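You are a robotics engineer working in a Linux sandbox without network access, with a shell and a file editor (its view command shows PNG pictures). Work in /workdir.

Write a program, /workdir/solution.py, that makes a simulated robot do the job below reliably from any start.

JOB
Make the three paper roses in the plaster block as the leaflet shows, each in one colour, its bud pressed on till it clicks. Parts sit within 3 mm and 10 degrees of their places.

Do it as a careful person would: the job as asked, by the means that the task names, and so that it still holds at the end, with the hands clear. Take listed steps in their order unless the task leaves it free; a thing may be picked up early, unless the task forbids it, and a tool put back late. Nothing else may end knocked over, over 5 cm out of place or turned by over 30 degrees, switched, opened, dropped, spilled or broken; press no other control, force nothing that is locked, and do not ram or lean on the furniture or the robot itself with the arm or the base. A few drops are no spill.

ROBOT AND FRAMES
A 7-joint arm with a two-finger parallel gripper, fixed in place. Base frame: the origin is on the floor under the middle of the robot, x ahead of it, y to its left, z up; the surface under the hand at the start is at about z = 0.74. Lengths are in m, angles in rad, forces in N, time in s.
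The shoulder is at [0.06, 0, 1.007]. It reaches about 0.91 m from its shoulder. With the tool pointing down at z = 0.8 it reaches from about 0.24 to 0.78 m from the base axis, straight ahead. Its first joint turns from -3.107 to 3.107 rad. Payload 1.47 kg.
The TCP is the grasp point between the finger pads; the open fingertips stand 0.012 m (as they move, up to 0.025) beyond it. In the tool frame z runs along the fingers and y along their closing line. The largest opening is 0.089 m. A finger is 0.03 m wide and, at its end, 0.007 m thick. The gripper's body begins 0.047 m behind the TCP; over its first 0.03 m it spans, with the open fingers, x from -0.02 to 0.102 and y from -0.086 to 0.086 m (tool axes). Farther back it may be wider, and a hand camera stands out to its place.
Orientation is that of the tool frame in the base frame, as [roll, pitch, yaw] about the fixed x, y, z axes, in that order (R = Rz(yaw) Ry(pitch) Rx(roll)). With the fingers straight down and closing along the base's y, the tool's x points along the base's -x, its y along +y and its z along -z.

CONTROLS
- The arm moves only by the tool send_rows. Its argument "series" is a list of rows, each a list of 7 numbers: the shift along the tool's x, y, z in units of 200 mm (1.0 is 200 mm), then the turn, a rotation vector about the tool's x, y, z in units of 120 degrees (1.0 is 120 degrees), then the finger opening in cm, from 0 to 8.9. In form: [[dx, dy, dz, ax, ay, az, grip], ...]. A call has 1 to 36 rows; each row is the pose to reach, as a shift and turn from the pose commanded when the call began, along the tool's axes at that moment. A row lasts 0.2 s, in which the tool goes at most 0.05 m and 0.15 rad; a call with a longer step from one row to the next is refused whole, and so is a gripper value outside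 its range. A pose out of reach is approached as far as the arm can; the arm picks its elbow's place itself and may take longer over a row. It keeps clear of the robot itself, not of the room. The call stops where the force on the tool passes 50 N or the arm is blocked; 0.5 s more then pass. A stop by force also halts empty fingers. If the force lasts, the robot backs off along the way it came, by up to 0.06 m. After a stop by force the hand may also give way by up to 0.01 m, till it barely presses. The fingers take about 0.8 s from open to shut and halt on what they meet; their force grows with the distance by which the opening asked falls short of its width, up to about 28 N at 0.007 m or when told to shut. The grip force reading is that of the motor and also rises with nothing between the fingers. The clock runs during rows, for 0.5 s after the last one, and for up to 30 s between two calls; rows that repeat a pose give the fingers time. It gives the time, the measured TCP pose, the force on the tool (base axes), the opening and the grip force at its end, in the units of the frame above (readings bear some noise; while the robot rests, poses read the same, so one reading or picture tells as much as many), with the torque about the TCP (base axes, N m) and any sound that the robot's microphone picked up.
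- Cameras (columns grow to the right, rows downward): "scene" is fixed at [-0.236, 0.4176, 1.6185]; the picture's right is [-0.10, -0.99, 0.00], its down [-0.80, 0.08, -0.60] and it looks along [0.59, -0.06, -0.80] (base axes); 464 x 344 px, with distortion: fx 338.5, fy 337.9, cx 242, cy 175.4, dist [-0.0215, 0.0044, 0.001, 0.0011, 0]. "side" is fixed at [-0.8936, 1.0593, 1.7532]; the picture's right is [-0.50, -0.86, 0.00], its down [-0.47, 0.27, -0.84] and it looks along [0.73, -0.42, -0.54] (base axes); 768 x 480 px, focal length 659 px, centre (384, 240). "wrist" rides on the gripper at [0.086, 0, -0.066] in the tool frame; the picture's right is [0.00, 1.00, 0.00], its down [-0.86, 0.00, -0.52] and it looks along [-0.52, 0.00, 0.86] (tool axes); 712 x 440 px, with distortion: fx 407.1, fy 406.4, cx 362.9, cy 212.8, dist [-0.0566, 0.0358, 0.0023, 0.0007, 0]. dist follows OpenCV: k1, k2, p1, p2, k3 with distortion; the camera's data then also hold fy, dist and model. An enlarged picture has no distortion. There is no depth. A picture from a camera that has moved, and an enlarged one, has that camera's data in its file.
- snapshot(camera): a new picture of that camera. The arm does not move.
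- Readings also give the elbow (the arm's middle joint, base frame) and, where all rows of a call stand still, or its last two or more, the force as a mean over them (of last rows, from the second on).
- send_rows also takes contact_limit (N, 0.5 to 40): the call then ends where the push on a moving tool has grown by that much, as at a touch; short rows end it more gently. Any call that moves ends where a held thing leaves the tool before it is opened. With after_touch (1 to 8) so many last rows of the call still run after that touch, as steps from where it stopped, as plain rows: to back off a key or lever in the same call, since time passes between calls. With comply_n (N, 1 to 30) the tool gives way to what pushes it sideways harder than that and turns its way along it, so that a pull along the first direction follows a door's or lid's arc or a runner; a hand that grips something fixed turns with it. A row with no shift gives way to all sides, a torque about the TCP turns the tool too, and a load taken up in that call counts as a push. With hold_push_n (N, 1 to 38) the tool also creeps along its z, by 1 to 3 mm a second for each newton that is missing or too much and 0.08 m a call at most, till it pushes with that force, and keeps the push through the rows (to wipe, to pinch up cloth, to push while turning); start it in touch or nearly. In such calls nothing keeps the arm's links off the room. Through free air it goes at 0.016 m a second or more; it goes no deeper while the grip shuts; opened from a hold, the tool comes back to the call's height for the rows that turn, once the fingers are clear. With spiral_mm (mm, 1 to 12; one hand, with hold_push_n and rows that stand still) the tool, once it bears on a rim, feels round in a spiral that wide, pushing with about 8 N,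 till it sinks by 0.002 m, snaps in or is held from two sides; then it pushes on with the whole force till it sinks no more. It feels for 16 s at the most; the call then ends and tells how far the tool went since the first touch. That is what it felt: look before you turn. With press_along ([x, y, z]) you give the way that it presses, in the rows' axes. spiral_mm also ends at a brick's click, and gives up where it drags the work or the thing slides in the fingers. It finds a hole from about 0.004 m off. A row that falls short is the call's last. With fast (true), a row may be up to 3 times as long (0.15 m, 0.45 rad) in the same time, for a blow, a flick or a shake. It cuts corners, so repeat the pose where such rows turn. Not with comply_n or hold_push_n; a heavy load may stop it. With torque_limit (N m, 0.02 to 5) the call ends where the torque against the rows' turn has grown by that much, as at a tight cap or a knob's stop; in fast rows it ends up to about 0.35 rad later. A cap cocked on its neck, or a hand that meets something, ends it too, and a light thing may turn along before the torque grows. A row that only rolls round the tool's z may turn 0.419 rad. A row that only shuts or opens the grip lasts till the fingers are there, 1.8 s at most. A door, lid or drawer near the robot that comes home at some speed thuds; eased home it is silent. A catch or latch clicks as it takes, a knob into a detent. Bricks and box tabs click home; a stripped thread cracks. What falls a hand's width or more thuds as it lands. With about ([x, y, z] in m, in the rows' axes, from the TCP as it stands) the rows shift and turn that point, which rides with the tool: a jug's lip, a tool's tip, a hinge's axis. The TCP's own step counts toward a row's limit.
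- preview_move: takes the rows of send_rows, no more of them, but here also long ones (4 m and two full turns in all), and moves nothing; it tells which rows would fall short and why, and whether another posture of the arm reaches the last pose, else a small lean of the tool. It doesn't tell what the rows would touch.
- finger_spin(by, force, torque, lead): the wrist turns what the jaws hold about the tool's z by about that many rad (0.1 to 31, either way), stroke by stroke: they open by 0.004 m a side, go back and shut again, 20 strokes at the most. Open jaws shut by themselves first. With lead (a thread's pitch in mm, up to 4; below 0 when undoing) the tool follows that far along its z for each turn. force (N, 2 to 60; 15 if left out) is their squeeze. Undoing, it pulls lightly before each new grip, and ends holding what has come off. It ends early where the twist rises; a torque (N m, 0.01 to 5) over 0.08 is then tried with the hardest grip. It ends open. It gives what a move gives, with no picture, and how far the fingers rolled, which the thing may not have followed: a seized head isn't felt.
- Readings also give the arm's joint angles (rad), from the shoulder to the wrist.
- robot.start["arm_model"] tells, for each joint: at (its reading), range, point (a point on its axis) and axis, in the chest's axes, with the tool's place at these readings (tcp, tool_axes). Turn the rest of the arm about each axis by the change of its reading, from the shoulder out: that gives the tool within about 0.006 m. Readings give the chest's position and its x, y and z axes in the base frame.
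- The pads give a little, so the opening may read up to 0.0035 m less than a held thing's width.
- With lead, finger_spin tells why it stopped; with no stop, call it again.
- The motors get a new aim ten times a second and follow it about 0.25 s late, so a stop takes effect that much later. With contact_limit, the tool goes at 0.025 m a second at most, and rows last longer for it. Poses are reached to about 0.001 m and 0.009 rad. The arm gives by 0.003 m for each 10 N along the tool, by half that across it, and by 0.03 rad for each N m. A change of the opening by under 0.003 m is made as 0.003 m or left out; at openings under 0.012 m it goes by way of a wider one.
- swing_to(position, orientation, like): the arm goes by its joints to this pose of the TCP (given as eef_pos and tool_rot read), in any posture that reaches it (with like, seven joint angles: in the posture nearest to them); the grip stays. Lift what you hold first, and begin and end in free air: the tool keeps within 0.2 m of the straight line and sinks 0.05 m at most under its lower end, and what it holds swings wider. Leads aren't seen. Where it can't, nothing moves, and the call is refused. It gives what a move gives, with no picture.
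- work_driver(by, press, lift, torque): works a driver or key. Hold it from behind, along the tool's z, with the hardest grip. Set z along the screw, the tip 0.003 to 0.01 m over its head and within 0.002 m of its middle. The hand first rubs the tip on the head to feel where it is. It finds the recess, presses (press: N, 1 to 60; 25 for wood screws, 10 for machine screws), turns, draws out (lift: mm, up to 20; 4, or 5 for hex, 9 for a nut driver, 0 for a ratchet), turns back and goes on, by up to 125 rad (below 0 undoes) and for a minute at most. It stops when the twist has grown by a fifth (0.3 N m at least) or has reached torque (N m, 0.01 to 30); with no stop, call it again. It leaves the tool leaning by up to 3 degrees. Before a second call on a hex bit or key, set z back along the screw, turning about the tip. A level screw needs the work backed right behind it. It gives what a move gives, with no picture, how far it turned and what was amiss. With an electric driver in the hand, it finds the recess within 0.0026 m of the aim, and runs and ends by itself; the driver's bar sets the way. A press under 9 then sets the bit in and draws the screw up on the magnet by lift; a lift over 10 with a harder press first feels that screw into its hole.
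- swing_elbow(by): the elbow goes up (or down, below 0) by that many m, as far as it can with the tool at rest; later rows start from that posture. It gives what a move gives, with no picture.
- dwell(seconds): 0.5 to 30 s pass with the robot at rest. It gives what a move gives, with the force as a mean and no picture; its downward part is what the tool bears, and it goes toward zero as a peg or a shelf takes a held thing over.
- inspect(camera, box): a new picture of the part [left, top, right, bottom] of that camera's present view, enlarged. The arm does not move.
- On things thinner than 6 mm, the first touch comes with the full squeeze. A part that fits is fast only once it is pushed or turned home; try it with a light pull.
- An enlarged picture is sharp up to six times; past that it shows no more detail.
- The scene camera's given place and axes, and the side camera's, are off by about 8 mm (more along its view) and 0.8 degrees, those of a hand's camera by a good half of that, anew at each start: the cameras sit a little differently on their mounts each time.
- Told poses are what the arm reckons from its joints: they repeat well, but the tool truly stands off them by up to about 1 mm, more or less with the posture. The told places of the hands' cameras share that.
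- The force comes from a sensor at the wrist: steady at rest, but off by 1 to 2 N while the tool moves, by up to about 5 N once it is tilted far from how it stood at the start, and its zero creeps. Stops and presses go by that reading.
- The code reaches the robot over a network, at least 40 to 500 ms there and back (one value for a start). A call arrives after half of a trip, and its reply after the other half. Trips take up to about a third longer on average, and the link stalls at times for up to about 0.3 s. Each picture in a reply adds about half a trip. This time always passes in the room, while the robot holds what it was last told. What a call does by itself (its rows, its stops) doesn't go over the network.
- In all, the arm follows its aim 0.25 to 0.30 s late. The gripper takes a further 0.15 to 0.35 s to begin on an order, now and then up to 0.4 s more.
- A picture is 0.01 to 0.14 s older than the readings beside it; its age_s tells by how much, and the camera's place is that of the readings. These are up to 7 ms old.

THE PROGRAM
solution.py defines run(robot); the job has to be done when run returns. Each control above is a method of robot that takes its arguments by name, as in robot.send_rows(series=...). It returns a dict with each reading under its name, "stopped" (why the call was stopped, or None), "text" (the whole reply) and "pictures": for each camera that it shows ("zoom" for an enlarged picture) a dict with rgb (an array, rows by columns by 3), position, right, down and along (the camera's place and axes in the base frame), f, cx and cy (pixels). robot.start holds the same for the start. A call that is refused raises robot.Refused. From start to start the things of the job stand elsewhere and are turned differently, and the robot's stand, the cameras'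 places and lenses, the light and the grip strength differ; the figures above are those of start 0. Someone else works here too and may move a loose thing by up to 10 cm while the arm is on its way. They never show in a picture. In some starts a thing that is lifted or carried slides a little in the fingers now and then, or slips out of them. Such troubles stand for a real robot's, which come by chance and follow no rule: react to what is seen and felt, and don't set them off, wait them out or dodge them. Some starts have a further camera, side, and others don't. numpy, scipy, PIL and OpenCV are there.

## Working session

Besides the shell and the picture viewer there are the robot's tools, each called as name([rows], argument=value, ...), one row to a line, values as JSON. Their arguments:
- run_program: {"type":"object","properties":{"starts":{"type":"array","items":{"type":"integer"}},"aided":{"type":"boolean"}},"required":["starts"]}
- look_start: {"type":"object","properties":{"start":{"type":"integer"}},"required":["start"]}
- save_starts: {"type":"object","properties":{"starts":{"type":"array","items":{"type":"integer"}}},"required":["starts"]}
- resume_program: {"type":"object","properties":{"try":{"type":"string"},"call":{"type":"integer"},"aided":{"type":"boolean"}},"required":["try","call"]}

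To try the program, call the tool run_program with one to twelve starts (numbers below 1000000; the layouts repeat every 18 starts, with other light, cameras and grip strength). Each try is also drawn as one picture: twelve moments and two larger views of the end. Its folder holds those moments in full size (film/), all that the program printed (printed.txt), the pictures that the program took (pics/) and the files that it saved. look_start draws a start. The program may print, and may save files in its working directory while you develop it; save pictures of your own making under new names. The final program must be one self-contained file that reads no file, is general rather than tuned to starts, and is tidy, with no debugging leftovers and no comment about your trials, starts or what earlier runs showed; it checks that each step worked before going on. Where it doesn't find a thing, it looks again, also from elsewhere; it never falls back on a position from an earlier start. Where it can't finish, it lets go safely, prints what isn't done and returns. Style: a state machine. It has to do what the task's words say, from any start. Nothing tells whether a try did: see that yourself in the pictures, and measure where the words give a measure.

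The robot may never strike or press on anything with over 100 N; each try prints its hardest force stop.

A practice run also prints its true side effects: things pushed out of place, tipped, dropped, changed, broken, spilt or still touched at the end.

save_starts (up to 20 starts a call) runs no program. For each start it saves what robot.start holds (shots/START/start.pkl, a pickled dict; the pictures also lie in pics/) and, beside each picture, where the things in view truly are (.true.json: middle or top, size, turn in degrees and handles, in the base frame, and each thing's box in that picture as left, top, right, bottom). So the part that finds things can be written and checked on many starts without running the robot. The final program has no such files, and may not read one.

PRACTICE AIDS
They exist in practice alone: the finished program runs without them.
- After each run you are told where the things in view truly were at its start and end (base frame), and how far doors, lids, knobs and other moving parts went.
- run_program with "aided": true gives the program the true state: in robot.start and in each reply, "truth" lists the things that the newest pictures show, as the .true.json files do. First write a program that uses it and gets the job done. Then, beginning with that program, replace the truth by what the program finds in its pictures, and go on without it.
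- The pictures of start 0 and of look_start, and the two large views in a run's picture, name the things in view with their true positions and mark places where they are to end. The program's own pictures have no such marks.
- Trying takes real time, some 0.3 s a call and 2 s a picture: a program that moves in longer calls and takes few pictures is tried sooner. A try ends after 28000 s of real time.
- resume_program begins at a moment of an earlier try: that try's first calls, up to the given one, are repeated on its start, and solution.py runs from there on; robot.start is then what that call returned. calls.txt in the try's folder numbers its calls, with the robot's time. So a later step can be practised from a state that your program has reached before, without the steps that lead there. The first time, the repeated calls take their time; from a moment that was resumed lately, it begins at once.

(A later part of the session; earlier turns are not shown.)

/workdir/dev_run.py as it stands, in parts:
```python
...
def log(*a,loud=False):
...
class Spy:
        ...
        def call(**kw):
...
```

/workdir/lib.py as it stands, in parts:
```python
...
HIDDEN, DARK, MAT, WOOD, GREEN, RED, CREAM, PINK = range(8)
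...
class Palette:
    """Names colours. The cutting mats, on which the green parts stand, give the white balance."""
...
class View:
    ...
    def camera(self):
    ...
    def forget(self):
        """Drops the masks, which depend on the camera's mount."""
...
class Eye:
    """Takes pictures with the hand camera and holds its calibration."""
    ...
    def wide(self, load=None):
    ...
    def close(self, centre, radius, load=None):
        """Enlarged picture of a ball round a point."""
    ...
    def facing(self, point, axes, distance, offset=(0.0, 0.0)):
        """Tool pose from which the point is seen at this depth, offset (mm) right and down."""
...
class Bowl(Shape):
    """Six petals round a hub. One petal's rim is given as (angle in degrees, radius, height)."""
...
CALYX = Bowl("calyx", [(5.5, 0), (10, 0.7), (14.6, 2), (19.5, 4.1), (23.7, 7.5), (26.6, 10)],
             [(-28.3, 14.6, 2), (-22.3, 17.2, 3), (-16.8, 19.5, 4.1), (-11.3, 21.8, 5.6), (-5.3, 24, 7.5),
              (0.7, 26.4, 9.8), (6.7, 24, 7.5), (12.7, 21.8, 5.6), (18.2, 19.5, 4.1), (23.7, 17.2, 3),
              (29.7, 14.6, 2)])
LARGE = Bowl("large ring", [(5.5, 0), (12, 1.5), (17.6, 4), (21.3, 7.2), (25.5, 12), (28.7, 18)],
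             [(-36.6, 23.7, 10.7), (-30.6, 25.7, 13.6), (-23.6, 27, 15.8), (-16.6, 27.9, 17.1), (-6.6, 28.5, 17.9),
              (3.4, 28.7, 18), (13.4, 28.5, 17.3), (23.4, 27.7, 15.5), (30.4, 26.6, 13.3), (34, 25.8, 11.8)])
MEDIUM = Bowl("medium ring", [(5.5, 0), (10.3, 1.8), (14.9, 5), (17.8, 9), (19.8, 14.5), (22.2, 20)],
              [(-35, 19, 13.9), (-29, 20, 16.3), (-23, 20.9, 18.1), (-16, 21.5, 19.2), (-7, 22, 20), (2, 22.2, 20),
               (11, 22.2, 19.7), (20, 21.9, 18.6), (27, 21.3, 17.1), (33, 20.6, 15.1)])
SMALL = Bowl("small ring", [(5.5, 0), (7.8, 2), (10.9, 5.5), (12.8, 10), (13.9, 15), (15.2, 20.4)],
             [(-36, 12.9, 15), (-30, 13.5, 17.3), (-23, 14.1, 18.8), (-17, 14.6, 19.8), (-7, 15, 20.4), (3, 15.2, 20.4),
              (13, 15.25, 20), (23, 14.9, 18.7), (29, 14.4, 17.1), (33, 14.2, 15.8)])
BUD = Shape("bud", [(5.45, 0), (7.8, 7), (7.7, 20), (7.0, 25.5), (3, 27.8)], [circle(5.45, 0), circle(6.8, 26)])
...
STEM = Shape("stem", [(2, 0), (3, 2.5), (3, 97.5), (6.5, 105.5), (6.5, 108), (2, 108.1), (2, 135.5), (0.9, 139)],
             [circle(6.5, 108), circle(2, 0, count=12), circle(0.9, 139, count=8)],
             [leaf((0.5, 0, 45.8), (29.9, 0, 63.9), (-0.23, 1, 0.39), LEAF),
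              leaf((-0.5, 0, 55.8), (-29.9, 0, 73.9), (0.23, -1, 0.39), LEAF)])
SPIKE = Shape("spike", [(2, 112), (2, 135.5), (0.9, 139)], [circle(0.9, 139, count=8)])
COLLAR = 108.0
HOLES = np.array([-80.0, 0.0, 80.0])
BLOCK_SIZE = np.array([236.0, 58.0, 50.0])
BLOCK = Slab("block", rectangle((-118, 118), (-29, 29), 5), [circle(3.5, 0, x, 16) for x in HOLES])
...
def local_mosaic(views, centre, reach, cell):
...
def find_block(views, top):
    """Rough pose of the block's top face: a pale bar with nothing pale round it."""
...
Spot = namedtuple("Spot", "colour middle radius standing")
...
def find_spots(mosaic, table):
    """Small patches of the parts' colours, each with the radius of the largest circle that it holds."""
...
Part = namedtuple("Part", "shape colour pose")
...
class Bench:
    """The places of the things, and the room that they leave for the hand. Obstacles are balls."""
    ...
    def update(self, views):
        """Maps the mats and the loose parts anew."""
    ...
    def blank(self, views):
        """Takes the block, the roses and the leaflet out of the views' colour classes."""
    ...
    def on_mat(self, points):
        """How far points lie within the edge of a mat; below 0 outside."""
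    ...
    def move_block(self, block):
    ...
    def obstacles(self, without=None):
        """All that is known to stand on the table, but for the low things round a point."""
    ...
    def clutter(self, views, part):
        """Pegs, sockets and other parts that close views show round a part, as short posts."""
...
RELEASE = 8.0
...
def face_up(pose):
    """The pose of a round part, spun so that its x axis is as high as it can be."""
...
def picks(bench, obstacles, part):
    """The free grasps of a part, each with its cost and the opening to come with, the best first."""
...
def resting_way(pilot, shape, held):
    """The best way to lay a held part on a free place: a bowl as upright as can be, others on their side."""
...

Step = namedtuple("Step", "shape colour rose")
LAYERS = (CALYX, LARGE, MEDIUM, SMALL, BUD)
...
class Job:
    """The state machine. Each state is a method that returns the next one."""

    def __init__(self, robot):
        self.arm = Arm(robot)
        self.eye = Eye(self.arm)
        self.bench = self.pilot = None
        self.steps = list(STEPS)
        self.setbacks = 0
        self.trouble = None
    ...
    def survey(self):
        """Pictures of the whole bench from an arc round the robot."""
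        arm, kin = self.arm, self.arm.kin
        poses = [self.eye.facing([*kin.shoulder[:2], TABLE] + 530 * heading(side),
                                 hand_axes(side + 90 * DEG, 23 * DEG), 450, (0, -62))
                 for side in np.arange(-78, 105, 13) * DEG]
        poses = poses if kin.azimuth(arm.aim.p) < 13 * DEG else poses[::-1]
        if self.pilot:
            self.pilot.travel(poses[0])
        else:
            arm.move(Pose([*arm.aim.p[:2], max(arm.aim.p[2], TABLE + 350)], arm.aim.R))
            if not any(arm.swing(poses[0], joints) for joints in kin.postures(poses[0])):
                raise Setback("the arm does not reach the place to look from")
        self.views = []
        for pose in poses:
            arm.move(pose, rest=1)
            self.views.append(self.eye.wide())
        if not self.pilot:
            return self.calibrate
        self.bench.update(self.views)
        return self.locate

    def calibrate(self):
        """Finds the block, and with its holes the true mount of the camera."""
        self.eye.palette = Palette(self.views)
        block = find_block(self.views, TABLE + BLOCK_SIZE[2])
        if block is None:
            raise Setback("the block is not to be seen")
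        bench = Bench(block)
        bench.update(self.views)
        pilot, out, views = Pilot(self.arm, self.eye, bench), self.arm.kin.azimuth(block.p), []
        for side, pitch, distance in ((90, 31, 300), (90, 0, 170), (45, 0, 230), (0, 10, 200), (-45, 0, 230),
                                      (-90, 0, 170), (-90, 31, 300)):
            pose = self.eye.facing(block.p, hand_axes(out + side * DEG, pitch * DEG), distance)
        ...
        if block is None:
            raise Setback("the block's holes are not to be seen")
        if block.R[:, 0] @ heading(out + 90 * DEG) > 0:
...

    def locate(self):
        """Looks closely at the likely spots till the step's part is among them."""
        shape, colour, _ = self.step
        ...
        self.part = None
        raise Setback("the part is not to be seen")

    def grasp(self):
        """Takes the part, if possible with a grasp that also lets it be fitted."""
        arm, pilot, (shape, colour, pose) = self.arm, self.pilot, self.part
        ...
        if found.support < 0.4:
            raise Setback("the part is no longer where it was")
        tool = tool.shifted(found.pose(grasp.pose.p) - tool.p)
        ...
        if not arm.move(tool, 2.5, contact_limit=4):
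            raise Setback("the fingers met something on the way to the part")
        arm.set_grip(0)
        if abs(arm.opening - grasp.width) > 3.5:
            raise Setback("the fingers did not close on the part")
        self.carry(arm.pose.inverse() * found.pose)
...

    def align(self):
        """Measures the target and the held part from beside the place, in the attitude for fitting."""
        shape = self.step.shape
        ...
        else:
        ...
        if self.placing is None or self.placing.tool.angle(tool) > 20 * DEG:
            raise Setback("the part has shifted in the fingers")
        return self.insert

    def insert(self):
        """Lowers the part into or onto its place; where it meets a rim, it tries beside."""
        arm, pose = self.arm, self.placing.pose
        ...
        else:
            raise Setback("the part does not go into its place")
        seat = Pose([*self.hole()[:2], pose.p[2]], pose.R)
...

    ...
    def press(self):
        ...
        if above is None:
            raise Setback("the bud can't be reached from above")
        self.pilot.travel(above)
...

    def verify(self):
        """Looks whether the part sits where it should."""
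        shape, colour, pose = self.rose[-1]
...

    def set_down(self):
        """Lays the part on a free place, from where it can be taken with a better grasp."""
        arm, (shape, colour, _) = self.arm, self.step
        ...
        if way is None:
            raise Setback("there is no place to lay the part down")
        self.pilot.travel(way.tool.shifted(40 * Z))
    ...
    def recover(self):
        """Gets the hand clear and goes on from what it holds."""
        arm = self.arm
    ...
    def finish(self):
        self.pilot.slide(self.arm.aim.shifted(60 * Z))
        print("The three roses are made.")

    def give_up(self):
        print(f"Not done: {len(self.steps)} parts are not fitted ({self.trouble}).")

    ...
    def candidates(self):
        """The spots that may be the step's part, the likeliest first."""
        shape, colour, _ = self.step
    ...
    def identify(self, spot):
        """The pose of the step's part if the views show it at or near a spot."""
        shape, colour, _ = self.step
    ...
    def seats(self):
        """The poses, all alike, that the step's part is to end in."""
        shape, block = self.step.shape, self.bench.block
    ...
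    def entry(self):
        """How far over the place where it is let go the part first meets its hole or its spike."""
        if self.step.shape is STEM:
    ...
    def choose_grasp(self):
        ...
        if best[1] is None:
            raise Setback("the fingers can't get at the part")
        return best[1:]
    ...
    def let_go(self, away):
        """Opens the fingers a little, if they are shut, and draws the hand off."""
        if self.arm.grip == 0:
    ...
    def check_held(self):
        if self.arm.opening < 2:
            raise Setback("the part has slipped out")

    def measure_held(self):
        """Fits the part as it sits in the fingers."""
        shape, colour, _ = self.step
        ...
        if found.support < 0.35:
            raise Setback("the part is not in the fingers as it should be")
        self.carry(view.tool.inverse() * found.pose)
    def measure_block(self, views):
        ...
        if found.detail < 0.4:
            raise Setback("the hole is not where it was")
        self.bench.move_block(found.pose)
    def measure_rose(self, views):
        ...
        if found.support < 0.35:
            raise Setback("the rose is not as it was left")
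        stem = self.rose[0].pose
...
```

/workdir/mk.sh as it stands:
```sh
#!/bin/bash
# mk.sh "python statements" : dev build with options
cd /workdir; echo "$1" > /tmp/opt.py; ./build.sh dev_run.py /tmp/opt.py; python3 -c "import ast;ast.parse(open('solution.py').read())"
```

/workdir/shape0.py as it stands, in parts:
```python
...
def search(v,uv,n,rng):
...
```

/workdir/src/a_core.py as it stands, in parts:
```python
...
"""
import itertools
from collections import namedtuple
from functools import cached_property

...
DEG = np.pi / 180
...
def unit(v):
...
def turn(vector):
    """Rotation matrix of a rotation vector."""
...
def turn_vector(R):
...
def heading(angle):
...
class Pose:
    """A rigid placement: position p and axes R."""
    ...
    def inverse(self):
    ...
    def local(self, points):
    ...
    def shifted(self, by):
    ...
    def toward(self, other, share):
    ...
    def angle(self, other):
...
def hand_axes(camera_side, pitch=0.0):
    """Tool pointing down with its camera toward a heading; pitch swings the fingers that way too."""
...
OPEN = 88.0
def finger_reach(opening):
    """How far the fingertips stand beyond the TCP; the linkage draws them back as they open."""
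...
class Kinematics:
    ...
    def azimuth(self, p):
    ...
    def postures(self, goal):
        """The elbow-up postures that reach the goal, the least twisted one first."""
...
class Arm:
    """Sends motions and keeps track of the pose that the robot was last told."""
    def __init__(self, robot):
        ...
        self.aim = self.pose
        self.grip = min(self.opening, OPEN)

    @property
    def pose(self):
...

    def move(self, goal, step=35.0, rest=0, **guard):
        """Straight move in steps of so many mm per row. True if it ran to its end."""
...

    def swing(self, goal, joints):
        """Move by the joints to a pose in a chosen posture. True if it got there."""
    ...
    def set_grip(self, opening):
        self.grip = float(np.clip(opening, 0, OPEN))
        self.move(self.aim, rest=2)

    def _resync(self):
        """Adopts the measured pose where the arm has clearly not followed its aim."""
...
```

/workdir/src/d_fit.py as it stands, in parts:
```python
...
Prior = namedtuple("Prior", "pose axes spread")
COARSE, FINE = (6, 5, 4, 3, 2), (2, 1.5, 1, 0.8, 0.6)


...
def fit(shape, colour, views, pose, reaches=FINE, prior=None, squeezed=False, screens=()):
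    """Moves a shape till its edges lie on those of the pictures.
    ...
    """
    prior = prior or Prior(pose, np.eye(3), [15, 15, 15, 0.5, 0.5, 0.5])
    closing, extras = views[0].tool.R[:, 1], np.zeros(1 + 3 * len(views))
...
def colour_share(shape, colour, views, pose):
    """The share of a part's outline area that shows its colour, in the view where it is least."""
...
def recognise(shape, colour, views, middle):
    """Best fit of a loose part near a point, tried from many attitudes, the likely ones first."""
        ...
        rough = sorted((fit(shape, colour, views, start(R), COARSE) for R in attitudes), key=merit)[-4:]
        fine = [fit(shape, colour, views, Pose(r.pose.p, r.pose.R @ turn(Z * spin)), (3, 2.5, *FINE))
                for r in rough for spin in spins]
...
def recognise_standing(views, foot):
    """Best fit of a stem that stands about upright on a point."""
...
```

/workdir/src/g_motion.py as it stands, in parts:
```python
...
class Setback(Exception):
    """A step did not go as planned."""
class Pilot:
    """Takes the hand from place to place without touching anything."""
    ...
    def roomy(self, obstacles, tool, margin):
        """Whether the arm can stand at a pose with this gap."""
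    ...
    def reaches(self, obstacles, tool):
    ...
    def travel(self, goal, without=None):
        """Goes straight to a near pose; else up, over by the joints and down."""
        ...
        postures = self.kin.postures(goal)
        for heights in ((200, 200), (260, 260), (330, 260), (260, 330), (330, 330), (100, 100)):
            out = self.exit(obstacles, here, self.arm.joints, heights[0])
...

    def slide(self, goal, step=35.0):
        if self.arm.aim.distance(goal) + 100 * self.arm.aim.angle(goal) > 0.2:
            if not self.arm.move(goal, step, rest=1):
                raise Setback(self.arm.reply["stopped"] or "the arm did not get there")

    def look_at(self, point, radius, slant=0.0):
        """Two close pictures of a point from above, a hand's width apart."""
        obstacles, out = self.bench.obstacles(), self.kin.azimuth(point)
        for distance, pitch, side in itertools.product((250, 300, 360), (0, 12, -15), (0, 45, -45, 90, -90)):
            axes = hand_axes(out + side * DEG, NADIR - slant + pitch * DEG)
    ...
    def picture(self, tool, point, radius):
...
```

View /workdir/v/a.png

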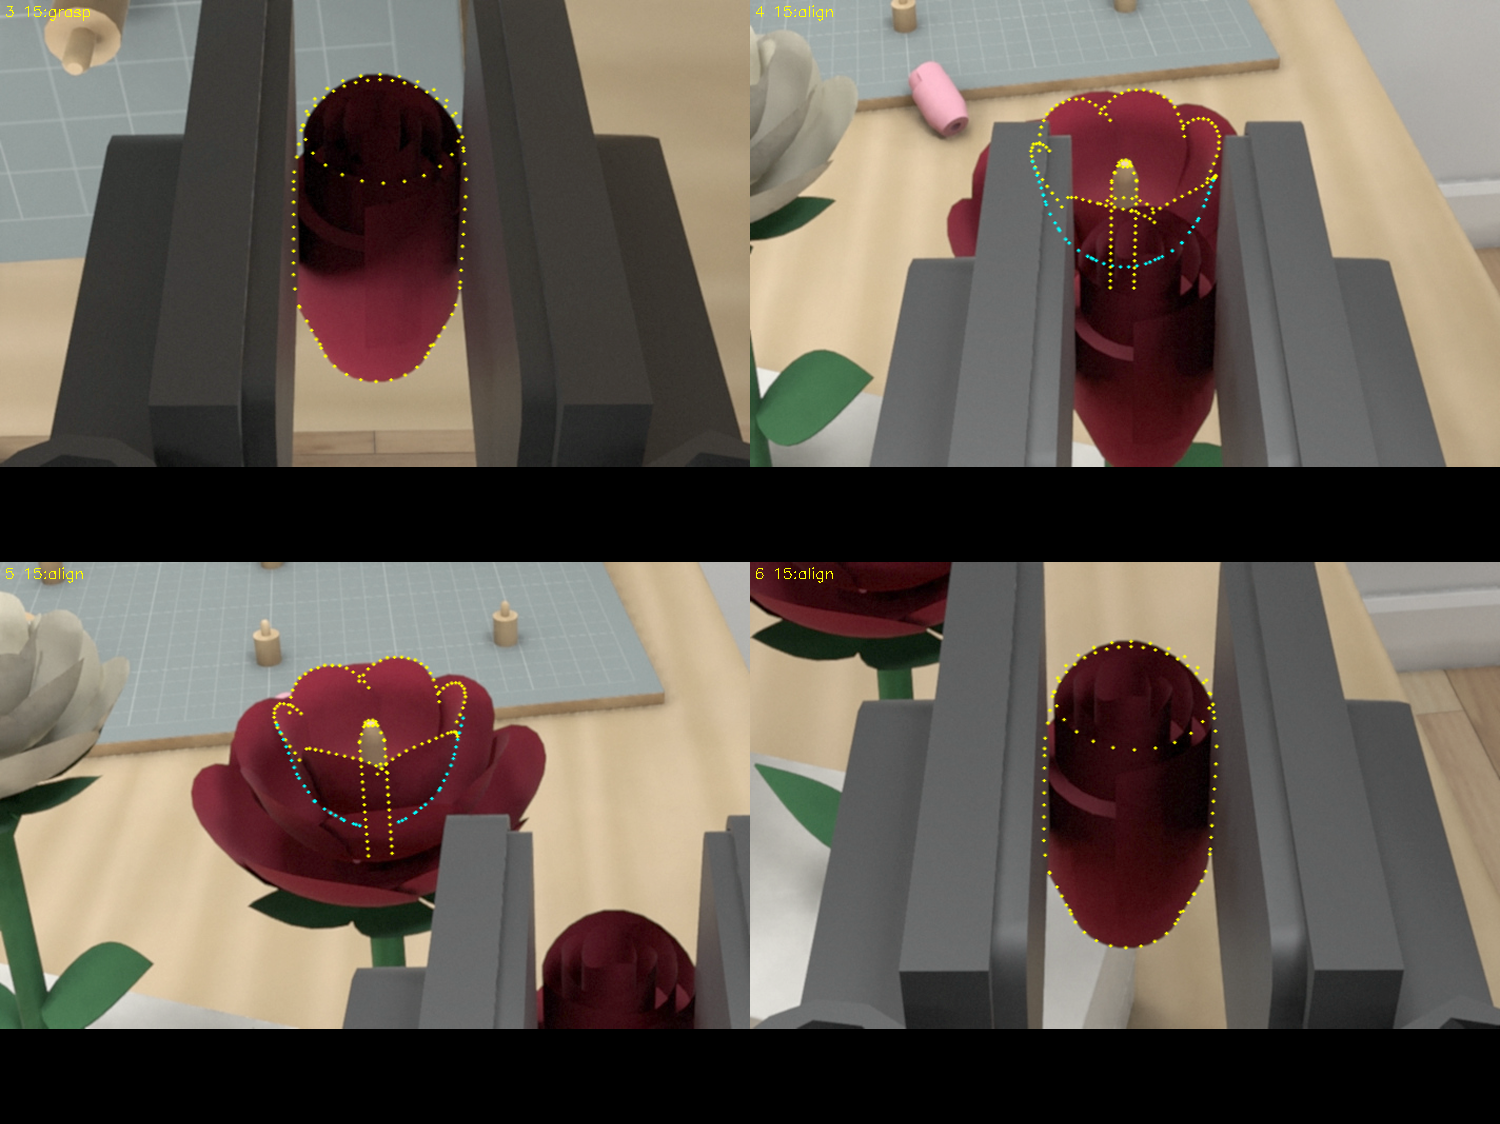

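View /workdir/runs/015_start7/film.png

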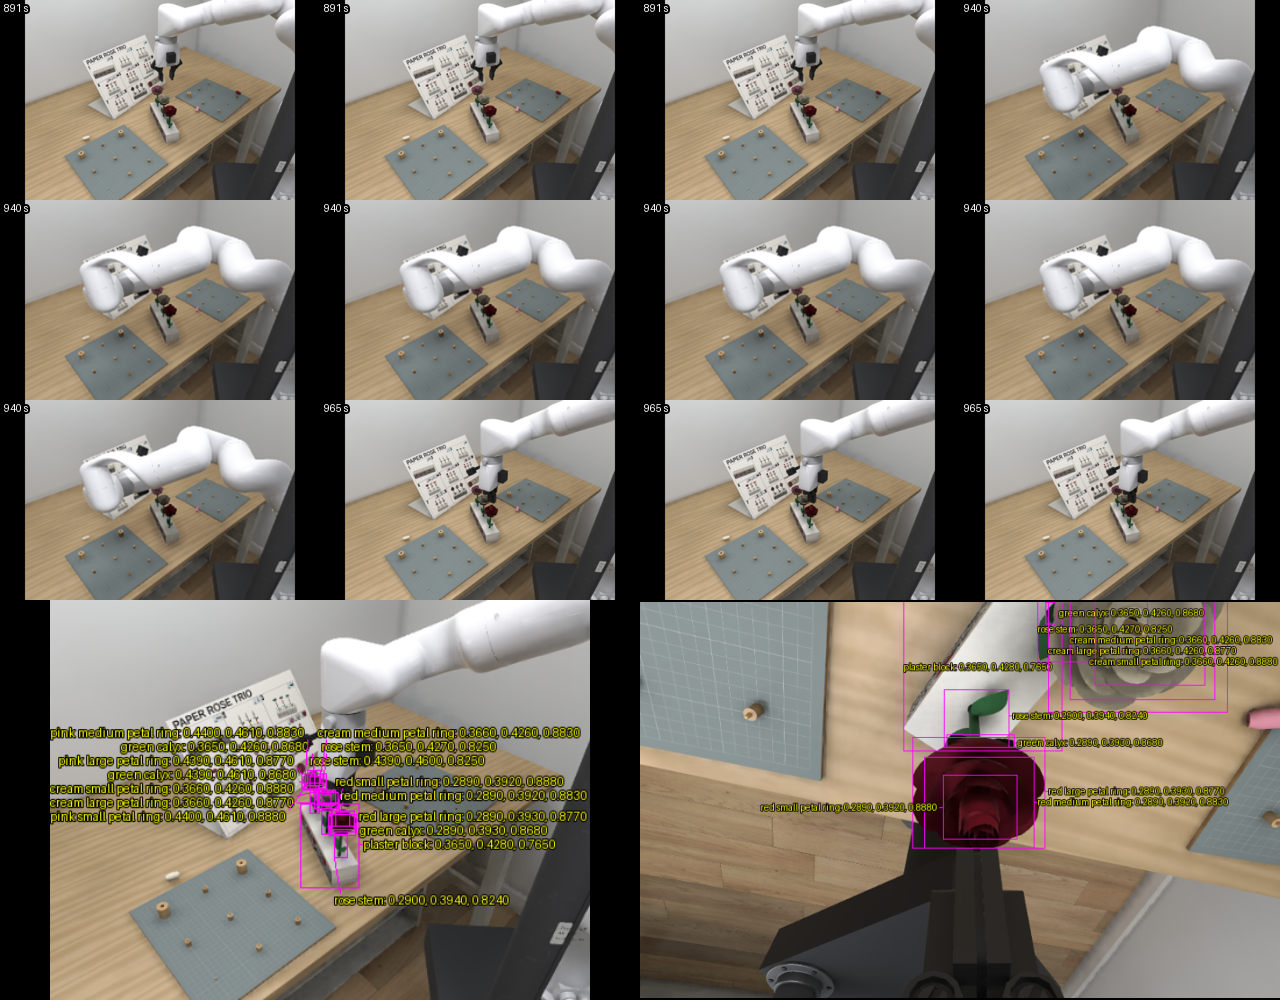

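```bash
cd /workdir
grep -h -o "stopped in row.*" runs/01*/log.txt | sed 's/row [0-9]*/row N/' | sort | uniq -c | cut -c1-400
```

```text
      7 stopped in row N: the force on the tool changed by as much as was asked; the commanded pose now lies on the row's line, as far along as the tool got 
```

```bash
cd /workdir && python3 - <<'EOF'
p='src/a_core.py'; s=open(p).read()
old=s[s.index("    def move(self, goal"):s.index("    def swing(self")]
s=s.replace(old,'''    def move(self, goal, step=35.0, rest=0):
        """Straight move through free air, in steps of so many mm per row. True if it got there."""
        return self.follow([(goal, step)], rest)

    def follow(self, legs, rest=0):
        """Straight moves, each given by its goal and step, in one call."""
        self._send(legs, rest)
        return not (self._resync() or self.reply["stopped"])

    def feel(self, goal, step, limit):
        """Straight move that ends where the push has grown by the limit (N). True if it ran to its end."""
        self._send([(goal, step)], 0, contact_limit=limit)
        return not self.reply["stopped"]

    def _send(self, legs, rest, **guard):
        poses = [self.aim]
        for goal, step in legs:
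            start = poses[-1]
            count = int(np.clip(np.ceil(max(start.distance(goal) / step, start.angle(goal) / 0.12)), 1, 36 - rest))
            poses += [start.toward(goal, k / count) for k in range(1, count + 1)]
        rows = [[*self.aim.local(pose.p) / 200, *turn_vector(self.aim.R.T @ pose.R) / (120 * DEG), self.grip / 10]
                for pose in poses[1:] + poses[-1:] * rest]
        self.reply = self.robot.send_rows(series=[[float(v) for v in row] for row in rows], **guard)
        self.clicked |= bool(re.search("heard.*(snap|click)", self.reply["text"]))
        start, self.aim = self.aim, poses[-1]
        if self.reply["stopped"]:
            way = self.aim.p - start.p
            self.aim = start.toward(self.aim, np.clip((self.pose.p - start.p) @ way / max(way @ way, 1e-6), 0, 1))

''')
s=s.replace('''        self.grip = min(self.opening, OPEN)
''','''        self.grip = min(self.opening, OPEN)
        self.clicked = False
''')
s=s.replace("import itertools\n","import itertools\nimport re\n")
s=s.replace("        self.move(self.aim, rest=2)\n","        self._send([(self.aim, 1)], 1)\n")
open(p,'w').write(s)

p='src/g_motion.py'; s=open(p).read()
s=s.replace("((200, 200), (260, 260), (330, 260), (260, 330), (330, 330), (100, 100))","((90, 90), (90, 190), (190, 90), (190, 190), (260, 260), (330, 260), (260, 330), (330, 330))")
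old=s[s.index("    def slide(self"):s.index("    def look_at(")]
s=s.replace(old,'''    def slide(self, goal, step=35.0):
        if self.arm.aim.distance(goal) + 100 * self.arm.aim.angle(goal) > 0.2:
            self.follow([(goal, step)])

    def follow(self, legs):
        if not self.arm.follow(legs, rest=1):
            raise Setback(self.arm.reply["stopped"] or "the arm did not get there")

''')
open(p,'w').write(s)
EOF
cat > src/i_job.py <<'EOF'
# ---------------------------------------------------------------- the job

Step = namedtuple("Step", "shape colour rose")
LAYERS = (CALYX, LARGE, MEDIUM, SMALL, BUD)
STEPS = [Step(shape, GREEN if shape in (STEM, CALYX) else colour, rose)
         for shape in (STEM, *LAYERS) for rose, colour in enumerate((RED, CREAM, PINK))]
SPOT_RADIUS = {STEM: 6, CALYX: 17.5, LARGE: 26, MEDIUM: 19.5, SMALL: 13, BUD: 8}
TABLE = 740.0
HOLE_DEPTH = 35.0
TRIES = 8


class Job:
    """The state machine. Each state is a method that returns the next one."""

    def __init__(self, robot):
        self.arm = Arm(robot)
        self.eye = Eye(self.arm)
        self.bench = self.pilot = None
        self.steps = list(STEPS)
        self.setbacks, self.trouble, self.tried = 0, None, []
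        self.part = self.views = self.held = self.placing = None

    def run(self):
        state = self.survey
        while state:
            try:
                state = state()
            except (Setback, self.arm.robot.Refused) as trouble:
                self.trouble = trouble
                self.setbacks += 1
                state = self.recover if self.setbacks <= TRIES and self.pilot else self.give_up

    @property
    def step(self):
        return self.steps[0]

    @property
    def rose(self):
        return self.bench.roses[self.step.rose]

    # ------------------------------------------------------------ states

    def survey(self):
        """Pictures of the whole bench from an arc round the robot."""
        arm, kin = self.arm, self.arm.kin
        poses = [self.eye.facing([*kin.shoulder[:2], TABLE] + 530 * heading(side),
                                 hand_axes(side + 90 * DEG, 23 * DEG), 450, (0, -62))
                 for side in np.arange(-78, 105, 13) * DEG]
        if self.pilot:
            self.pilot.travel(poses[0])
        else:
            arm.move(Pose([*arm.aim.p[:2], max(arm.aim.p[2], TABLE + 350)], arm.aim.R))
            if not any(arm.swing(poses[0], joints) for joints in kin.postures(poses[0])):
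                raise Setback("the arm does not reach the place to look from")
        self.views = []
        for pose in poses:
            arm.move(pose, rest=1)
            self.views.append(self.eye.wide())
        if not self.pilot:
            return self.calibrate
        self.bench.update(self.views)
        return self.locate

    def calibrate(self):
        """Finds the block, and with its holes the true mount of the camera."""
        self.eye.palette = Palette(self.views)
        block = find_block(self.views, TABLE + BLOCK_SIZE[2])
        if block is None:
            raise Setback("the block is not to be seen")
        bench = Bench(block)
        bench.update(self.views)
        pilot, out, views = Pilot(self.arm, self.eye, bench), self.arm.kin.azimuth(block.p), []
        for side, pitch, distance in ((90, 31, 300), (90, 0, 170), (45, 0, 230), (0, 10, 200), (-45, 0, 230),
                                      (-90, 0, 170), (-90, 31, 300)):
            pose = self.eye.facing(block.p, hand_axes(out + side * DEG, pitch * DEG), distance)
            if pilot.roomy(bench.obstacles(), pose, pilot.MARGIN):
                pilot.travel(pose)
                views.append(self.eye.wide())
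        for view in self.views:
            view.forget()
        block = calibrate(self.eye, self.views + views, block)
        if block is None:
            raise Setback("the block's holes are not to be seen")
        if block.R[:, 0] @ heading(out + 90 * DEG) > 0:
            block = block * Pose(0 * Z, turn(Z * np.pi))
        for view in self.views:
            view.forget()
        self.bench = Bench(block)
        self.bench.update(self.views)
        self.pilot = Pilot(self.arm, self.eye, self.bench)
        return self.locate

    def locate(self):
        """Looks closely at the likely spots till the step's part is among them."""
        shape, colour, _ = self.step
        for spot in self.candidates():
            self.views = self.pilot.look_at(spot.middle, 78 if spot.standing else 62, 14 * DEG * spot.standing)
            self.bench.blank(self.views)
            pose = self.identify(spot)
            if pose:
                self.bench.spots = [other for other in self.bench.spots if other is not spot]
                self.part = Part(shape, colour, pose)
                return self.grasp
        raise Setback("the part is not to be seen")

    def grasp(self):
        """Takes the part, if possible with a grasp that also lets it be fitted."""
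        arm, pilot, (shape, colour, pose) = self.arm, self.pilot, self.part
        grasp, opening = self.choose_grasp()
        tool = pose * grasp.pose
        self.tried.append(tool)
        arm.set_grip(opening)
        pilot.travel(tool.shifted(-45 * tool.axis), pose(shape.middle))
        view = self.eye.close(pose(SPIKE.middle if shape is STEM else shape.middle), 45)
        found = fit(shape, colour, [view], pose, CLOSE, Prior(pose, np.eye(3), [2, 2, 1, 0.03, 0.03, 0.05]))
        if found.support < 0.45:
            raise Setback("the part is no longer where it was")
        tool = tool.shifted(found.pose(grasp.pose.p) - tool.p)
        pilot.slide(tool.shifted(-25 * tool.axis), 20)
        if not arm.feel(tool, 3, 4):
            raise Setback("the fingers met something on the way to the part")
        arm.set_grip(0)
        if abs(arm.opening - grasp.width) > 3.5:
            raise Setback("the fingers did not close on the part")
        self.carry(arm.pose.inverse() * found.pose)
        pilot.follow([(tool.shifted(15 * Z), 5), (tool.shifted(55 * Z), 20)])
        self.measure_held()
        return self.align

    def align(self):
        """Measures the target and the held part from beside the place, in the attitude for fitting."""
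        shape = self.step.shape
        point = self.hole() if shape is STEM else self.rose[0].pose(STEM.height * Z)
        for self.placing in self.placings():
            tool = self.placing.tool.shifted(self.entry() * Z)
            peeks = self.pilot.peeks(tool, point, 7)
            if len(peeks) == 2:
                break
        else:
            return self.set_down
        views = [self.pilot.picture(pose, point - (0 if shape is STEM else 15) * Z, 38) for pose in peeks]
        if shape is STEM:
            self.measure_block(views)
        else:
            self.measure_rose(views)
        self.measure_held()
        self.placing = min(self.placings(), key=lambda way: way.tool.angle(tool), default=None)
        if self.placing is None or self.placing.tool.angle(tool) > 20 * DEG:
            raise Setback("the part has shifted in the fingers")
        return self.insert

    def insert(self):
        """Lowers the part into or onto its place; where it meets a rim, it tries beside."""
        arm, pose = self.arm, self.placing.pose
        over = pose.shifted((self.entry() + 3) * Z)
        for aside in [0 * Z] + [1.3 * heading(side * DEG) for side in (0, 180, 60, 240, 120, 300)]:
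            self.bring(over.shifted(aside))
            arm.feel(arm.aim.shifted(-9 * Z), 1, 3)
            self.check_held()
            if over.p[2] - (arm.pose * self.held).p[2] > 7:
                break
        else:
            raise Setback("the part does not go into its place")
        arm.clicked = False
        arm.feel(Pose([*self.hole()[:2], pose.p[2]], pose.R) * self.held.inverse(), 2, 5)
        self.check_held()
        if (arm.pose * self.held).p[2] - pose.p[2] > 4:
            raise Setback("the part sticks on its way down")
        return self.release

    def release(self):
        """Lets the part settle on its seat and draws the hand off."""
        shape, colour, _ = self.step
        self.shift_rose((self.hole() - self.rose[-1].pose.p) * [1, 1, 0] if self.rose else 0 * Z)
        self.rose.append(Part(shape, colour, self.seats()[0]))
        self.let_go(Z)
        return self.press if shape is BUD else self.verify

    def press(self):
        """Pushes the bud with the shut fingertips till it clicks, and sets the rose upright by it."""
        arm, pilot, bud = self.arm, self.pilot, self.rose[-1]
        top = bud.pose(BUD.height * Z) + finger_reach(0) * Z
        sides = arm.kin.azimuth(top) + np.array([0, 45, -45, 90, -90]) * DEG
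        poses = [Pose(top + 15 * Z, hand_axes(side)) for side in sides]
        arm.set_grip(0)
        above = next((pose for pose in poses if pilot.roomy(self.bench.obstacles(), pose, 8)), None)
        if above is None:
            raise Setback("the bud can't be reached from above")
        pilot.travel(above)
        if arm.feel(above.shifted(-19 * Z), 1, 3) or arm.aim.p[2] > top[2] + 5:
            self.rose.pop()
            raise Setback("the bud is not on its spike")
        touch = arm.aim
        for force in range(9, 35, 4):
            if not arm.clicked:
                arm.feel(touch.shifted(-0.35 * force * Z), 0.7, 36)
        if not arm.clicked:
            self.rose.pop()
            raise Setback("the bud does not click")
        arm.move(touch.shifted(2 * Z), 1.5)
        arm.set_grip(0)
        return self.verify

    def verify(self):
        """Looks whether the part sits where it should."""
        shape, colour, pose = self.rose[-1]
        if shape is BUD:
            self.pilot.slide(self.arm.aim.shifted(40 * Z))
            self.arm.set_grip(50)
            shape, colour, pose = self.rose[-2]
        point = pose((STEM.height - 15) * Z if shape is STEM else shape.middle)
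        views = [self.pilot.picture(tool, point, 40) for tool in self.pilot.peeks(self.arm.aim.shifted(-30 * Z), point, 10)]
        found = fit(shape, colour, views, pose, WIDE)
        if found.support < 0.45:
            self.rose.pop()
            raise Setback("the part is not on its place")
        self.shift_rose((found.pose.p - pose.p) * [1, 1, 0])
        self.steps.pop(0)
        self.setbacks, self.tried = 0, []
        return self.locate if self.steps else self.finish

    def set_down(self):
        """Lays the part on a free place, from where it can be taken with a better grasp."""
        arm, (shape, colour, _) = self.arm, self.step
        way = resting_way(self.pilot, shape, self.held)
        if way is None:
            raise Setback("there is no place to lay the part down")
        self.pilot.travel(way.tool.shifted(40 * Z))
        self.pilot.slide(way.tool.shifted(12 * Z), 15)
        arm.feel(way.tool.shifted(-2 * Z), 1, 2.5)
        middle = (arm.pose * self.held)(shape.middle)
        self.let_go(Z)
        self.bench.spots.append(Spot(colour, middle, SPOT_RADIUS[shape], False))
        return self.locate

    def recover(self):
        """Gets the hand clear and goes on from what it holds."""
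        arm = self.arm
        if self.held is None or arm.opening < 2:
            self.let_go(-arm.aim.axis)
            return self.survey
        arm.move(arm.aim.shifted(45 * Z), 10, rest=1)
        self.measure_held()
        return self.align if self.setbacks % 3 else self.set_down

    def finish(self):
        self.pilot.slide(self.arm.aim.shifted(60 * Z))
        print("The three roses are made.")

    def give_up(self):
        print(f"Not done: {len(self.steps)} parts are not fitted ({self.trouble}).")

    # ------------------------------------------------------------ what the states share

    def candidates(self):
        """The spots that may be the step's part, the likeliest first."""
        shape, colour, _ = self.step

        def doubt(spot):
            size = 0 if spot.standing else abs(np.log(spot.radius / SPOT_RADIUS[shape])) + (shape is STEM)
            return size + max(0.0, -self.bench.on_mat(spot.middle) - 60) / 200

        spots = [spot for spot in self.bench.spots if spot.colour == colour and spot.standing <= (shape is STEM)]
        return [spot for spot in sorted(spots, key=doubt) if doubt(spot) < 1.5][:4]

    def identify(self, spot):
        """The pose of the step's part if the views show it at or near a spot."""
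        shape, colour, _ = self.step
        if spot.standing:
            found = recognise_standing(self.views, spot.middle - STEM.middle)
            return found.pose if found.detail > 0.5 else None
        near = [other for other in find_spots(local_mosaic(self.views, spot.middle, 60, 1.0), self.bench.table)
                if other.colour == colour]
        for other in sorted(near, key=lambda other: np.linalg.norm(other.middle - spot.middle))[:2]:
            found = recognise(shape, colour, self.views, other.middle)
            if found.support > (0.45 if shape is BUD else 0.6) and colour_share(shape, colour, self.views, found.pose) > 0.7:
                return face_up(found.pose) if shape is BUD else found.pose
        return None

    def hole(self):
        return self.bench.block(HOLES[self.step.rose] * X)

    def seats(self):
        """The poses, all alike, that the step's part is to end in."""
        shape, block = self.step.shape, self.bench.block
        if shape is STEM:
            return [Pose(self.hole() - HOLE_DEPTH * Z, block.R)]
        level = LAYERS.index(shape)
        spins = np.arange(0, 360, 15) if shape is BUD else np.arange(0, 360, 60) + 30 * (level % 2)
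        return [Pose(self.rose[0].pose((COLLAR + level * Bowl.HUB) * Z), block.R @ turn(Z * spin * DEG))
                for spin in spins]

    def entry(self):
        """How far over the place where it is let go the part first meets its hole or its spike."""
        if self.step.shape is STEM:
            return HOLE_DEPTH
        return self.rose[0].pose(STEM.height * Z)[2] - self.placing.pose.p[2]

    def choose_grasp(self):
        """The grasp, with the opening to come with, that is best for taking and fitting together."""
        shape, _, pose = self.part
        known = self.bench.obstacles(pose(shape.middle))
        near = known if shape is STEM else np.r_[known, self.bench.clutter(self.views, self.part)]
        best, fitting = (np.inf, None, None), {}
        for cost, grasp, opening in picks(self.bench, near, self.part):
            tool = pose * grasp.pose
            cost += 4 * sum(tool.distance(old) < 30 and tool.angle(old) < 25 * DEG for old in self.tried)
            if cost + fitting.get(grasp.family, 0) < best[0] and all(
                    self.pilot.reaches(known, tool.shifted(by)) for by in (0 * Z, -45 * tool.axis, 55 * Z)):
                if grasp.family not in fitting:
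                    ways = placings(self.pilot, known, self.seats(), grasp.pose.inverse(), grasp.width)
                    fitting[grasp.family] = ways[0].cost if ways else 12
                best = min(best, (cost + fitting[grasp.family], grasp, opening), key=lambda entry: entry[0])
        if best[1] is None:
            raise Setback("the fingers can't get at the part")
        return best[1:]

    def placings(self):
        return placings(self.pilot, self.bench.obstacles(), self.seats(), self.held, self.arm.opening)

    def carry(self, held):
        self.held = held
        self.pilot.load = held and held(self.step.shape.skin)

    def let_go(self, away):
        """Opens the fingers a little, if they are shut, and draws the hand off."""
        if self.arm.grip == 0:
            self.arm.set_grip(self.arm.opening + RELEASE + 2)
        self.carry(None)
        clear = self.arm.aim.shifted(20 * away)
        self.pilot.follow([(clear, 7), (clear.shifted(30 * Z), 15)])

    def check_held(self):
        if self.arm.opening < 2:
            raise Setback("the part has slipped out")

    def measure_held(self):
        """Fits the part as it sits in the fingers."""
        shape, colour, _ = self.step
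        self.check_held()
        tool = self.arm.pose
        pose = tool * self.held
        view = self.eye.close(pose(shape.middle), shape.radius + 6)
        prior = Prior(pose, tool.R, [2, 0.7, 1.5, 0.03, 0.08, 0.06])
        found = fit(shape, colour, [view], pose, WIDE, prior, isinstance(shape, Bowl))
        if found.support < 0.45:
            raise Setback("the part is not in the fingers as it should be")
        self.carry(view.tool.inverse() * found.pose)

    def measure_block(self, views):
        block = self.bench.block
        found = fit(BLOCK, None, views, block, CLOSE, Prior(block, np.eye(3), [2, 2, 0.7, 1e-4, 1e-4, 0.005]))
        if found.detail < 0.4:
            raise Setback("the hole is not where it was")
        self.bench.move_block(found.pose)

    def measure_rose(self, views):
        """Finds the rose's top part, and from there its spike."""
        shape, colour, pose = self.rose[-1]
        found = fit(shape, colour, views, pose, WIDE, Prior(pose, np.eye(3), [3, 3, 1, 0.03, 0.03, 0.05]))
        if found.support < 0.4:
            raise Setback("the rose is not as it was left")
        point = COLLAR * Z if shape is STEM else 0 * Z
        self.shift_rose(found.pose(point) - pose(point))
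        stem = self.rose[0].pose
        spike = fit(SPIKE, None, views, stem, FINE, Prior(stem, np.eye(3), [0.7, 0.7, 0.7, 0.005, 0.005, 1e-3]),
                    screens=[(part.shape, part.pose) for part in self.rose[1:]])
        if spike.support > 0.5:
            self.shift_rose(spike.pose(STEM.height * Z) - stem(STEM.height * Z))

    def shift_rose(self, by):
        self.rose[:] = [part._replace(pose=part.pose.shifted(by)) for part in self.rose]

    def bring(self, pose):
        """Brings the held part over to a pose; where the joints stick short of it, comes from the other side."""
        goal, aim = pose * self.held.inverse(), self.arm.aim
        level = max(aim.p[2], goal.p[2])
        self.pilot.follow([(Pose([*aim.p[:2], level], aim.R), 10), (Pose([*goal.p[:2], level], goal.R), 20), (goal, 12)])
        for _ in range(3):
            miss = (pose.p - (self.arm.pose * self.held).p) * [1, 1, 0]
            if np.linalg.norm(miss) < 0.5:
                break
            self.pilot.follow([(goal.shifted(3 * unit(miss)), 3), (goal.shifted(3 * unit(miss)), 3), (goal, 1.5)])


def run(robot):
    Job(robot).run()
EOF
python3 - <<'EOF'
p='/workdir/src/d_fit.py'; s=open(p).read()
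s=s.replace("COARSE, FINE = (6, 5, 4, 3, 2), (2, 1.5, 1, 0.8, 0.6)","COARSE, FINE = (6, 5, 4, 3, 2), (2, 1.5, 1, 0.8, 0.6)\nCLOSE, WIDE = (3, 2.5, *FINE), (4, 3, 2.5, *FINE)")
s=s.replace("turn(Z * spin)), (3, 2.5, *FINE))","turn(Z * spin)), CLOSE)")
s=s.replace('''    prior = prior or Prior(pose, np.eye(3), [15''','''    colour = None if shape is STEM else colour
    prior = prior or Prior(pose, np.eye(3), [15''')
open(p,'w').write(s)
EOF
./mk.sh "DEV['resume']=('013_start7',15); TRIES=0"
```

```text
(no output)
```

resume_program(try="013_start7", call=630, aided=true)

```text
start 7: the program ran to its end; ended at 972 s after 54 calls; force stops 0; side effects: none; picture: runs/016_start7/film.png
truly, at the start (base frame, m): plaster block middle [0.365, 0.428, 0.765], turned -157.0 degrees; rose stem middle [0.143, 0.729, 0.815], turned -44.0 degrees; green calyx middle [0.142, 0.598, 0.763], turned -44.0 degrees; red large petal ring middle [0.218, 0.516, 0.758], turned 133.0 degrees; red medium petal ring middle [0.579, 0.166, 0.757], turned -61.0 degrees; red small petal ring middle [0.13, 0.39, 0.752], turned -80.0 degrees; rose stem middle [0.273, 0.604, 0.815], turned -44.0 degrees; green calyx middle [0.141, 0.467, 0.763], turned -44.0 degrees; cream large petal ring middle [0.208, 0.666, 0.767], turned -44.0 degrees; cream medium petal ring middle [0.448, 0.127, 0.756], turned 171.0 degrees; cream small petal ring middle [0.587, 0.369, 0.756], turned 143.0 degrees; rose stem middle [0.595, 0.304, 0.815], turned -41.0 degrees; green calyx middle [0.731, 0.186, 0.763], turned -41.0 degrees; pink large petal ring middle [0.532, 0.232, 0.767], turned -41.0 degrees; pink medium petal ring middle [0.153, 0.807, 0.753], turned 141.0 degrees;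 pink small petal ring middle [0.646, 0.079, 0.756], turned -33.0 degrees
truly, at the end (base frame, m): plaster block middle [0.365, 0.428, 0.765], turned -157.0 degrees; rose stem middle [0.439, 0.46, 0.825], turned 23.0 degrees; green calyx middle [0.29, 0.397, 0.868], turned 83.0 degrees; red large petal ring middle [0.291, 0.398, 0.877], turned 53.0 degrees; red medium petal ring middle [0.291, 0.397, 0.883], turned -96.0 degrees; red small petal ring middle [0.291, 0.397, 0.888], turned -127.0 degrees; rose stem middle [0.365, 0.427, 0.825], turned 23.0 degrees; green calyx middle [0.365, 0.426, 0.868], turned 143.0 degrees; cream large petal ring middle [0.366, 0.426, 0.877], turned -68.0 degrees; cream medium petal ring middle [0.366, 0.426, 0.883], turned -97.0 degrees; cream small petal ring middle [0.366, 0.426, 0.888], turned 173.0 degrees; rose stem middle [0.291, 0.397, 0.824], turned 23.0 degrees; green calyx middle [0.439, 0.461, 0.868], turned 83.0 degrees; pink large petal ring middle [0.439, 0.461, 0.877], turned -67.0 degrees; pink medium petal ring middle [0.44, 0.461, 0.883], turned 23.0 degrees; pink small petal ring middle [0.44, 0.461, 0.888], turned -7.0 degrees
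SETBACK 16:grasp bud call 684: the fingers can't get at the part
Not done: 2 parts are not fitted (the fingers can't get at the part).
END left 2 calls 684 pictures 11 t 972 real 142 cpu 7
```

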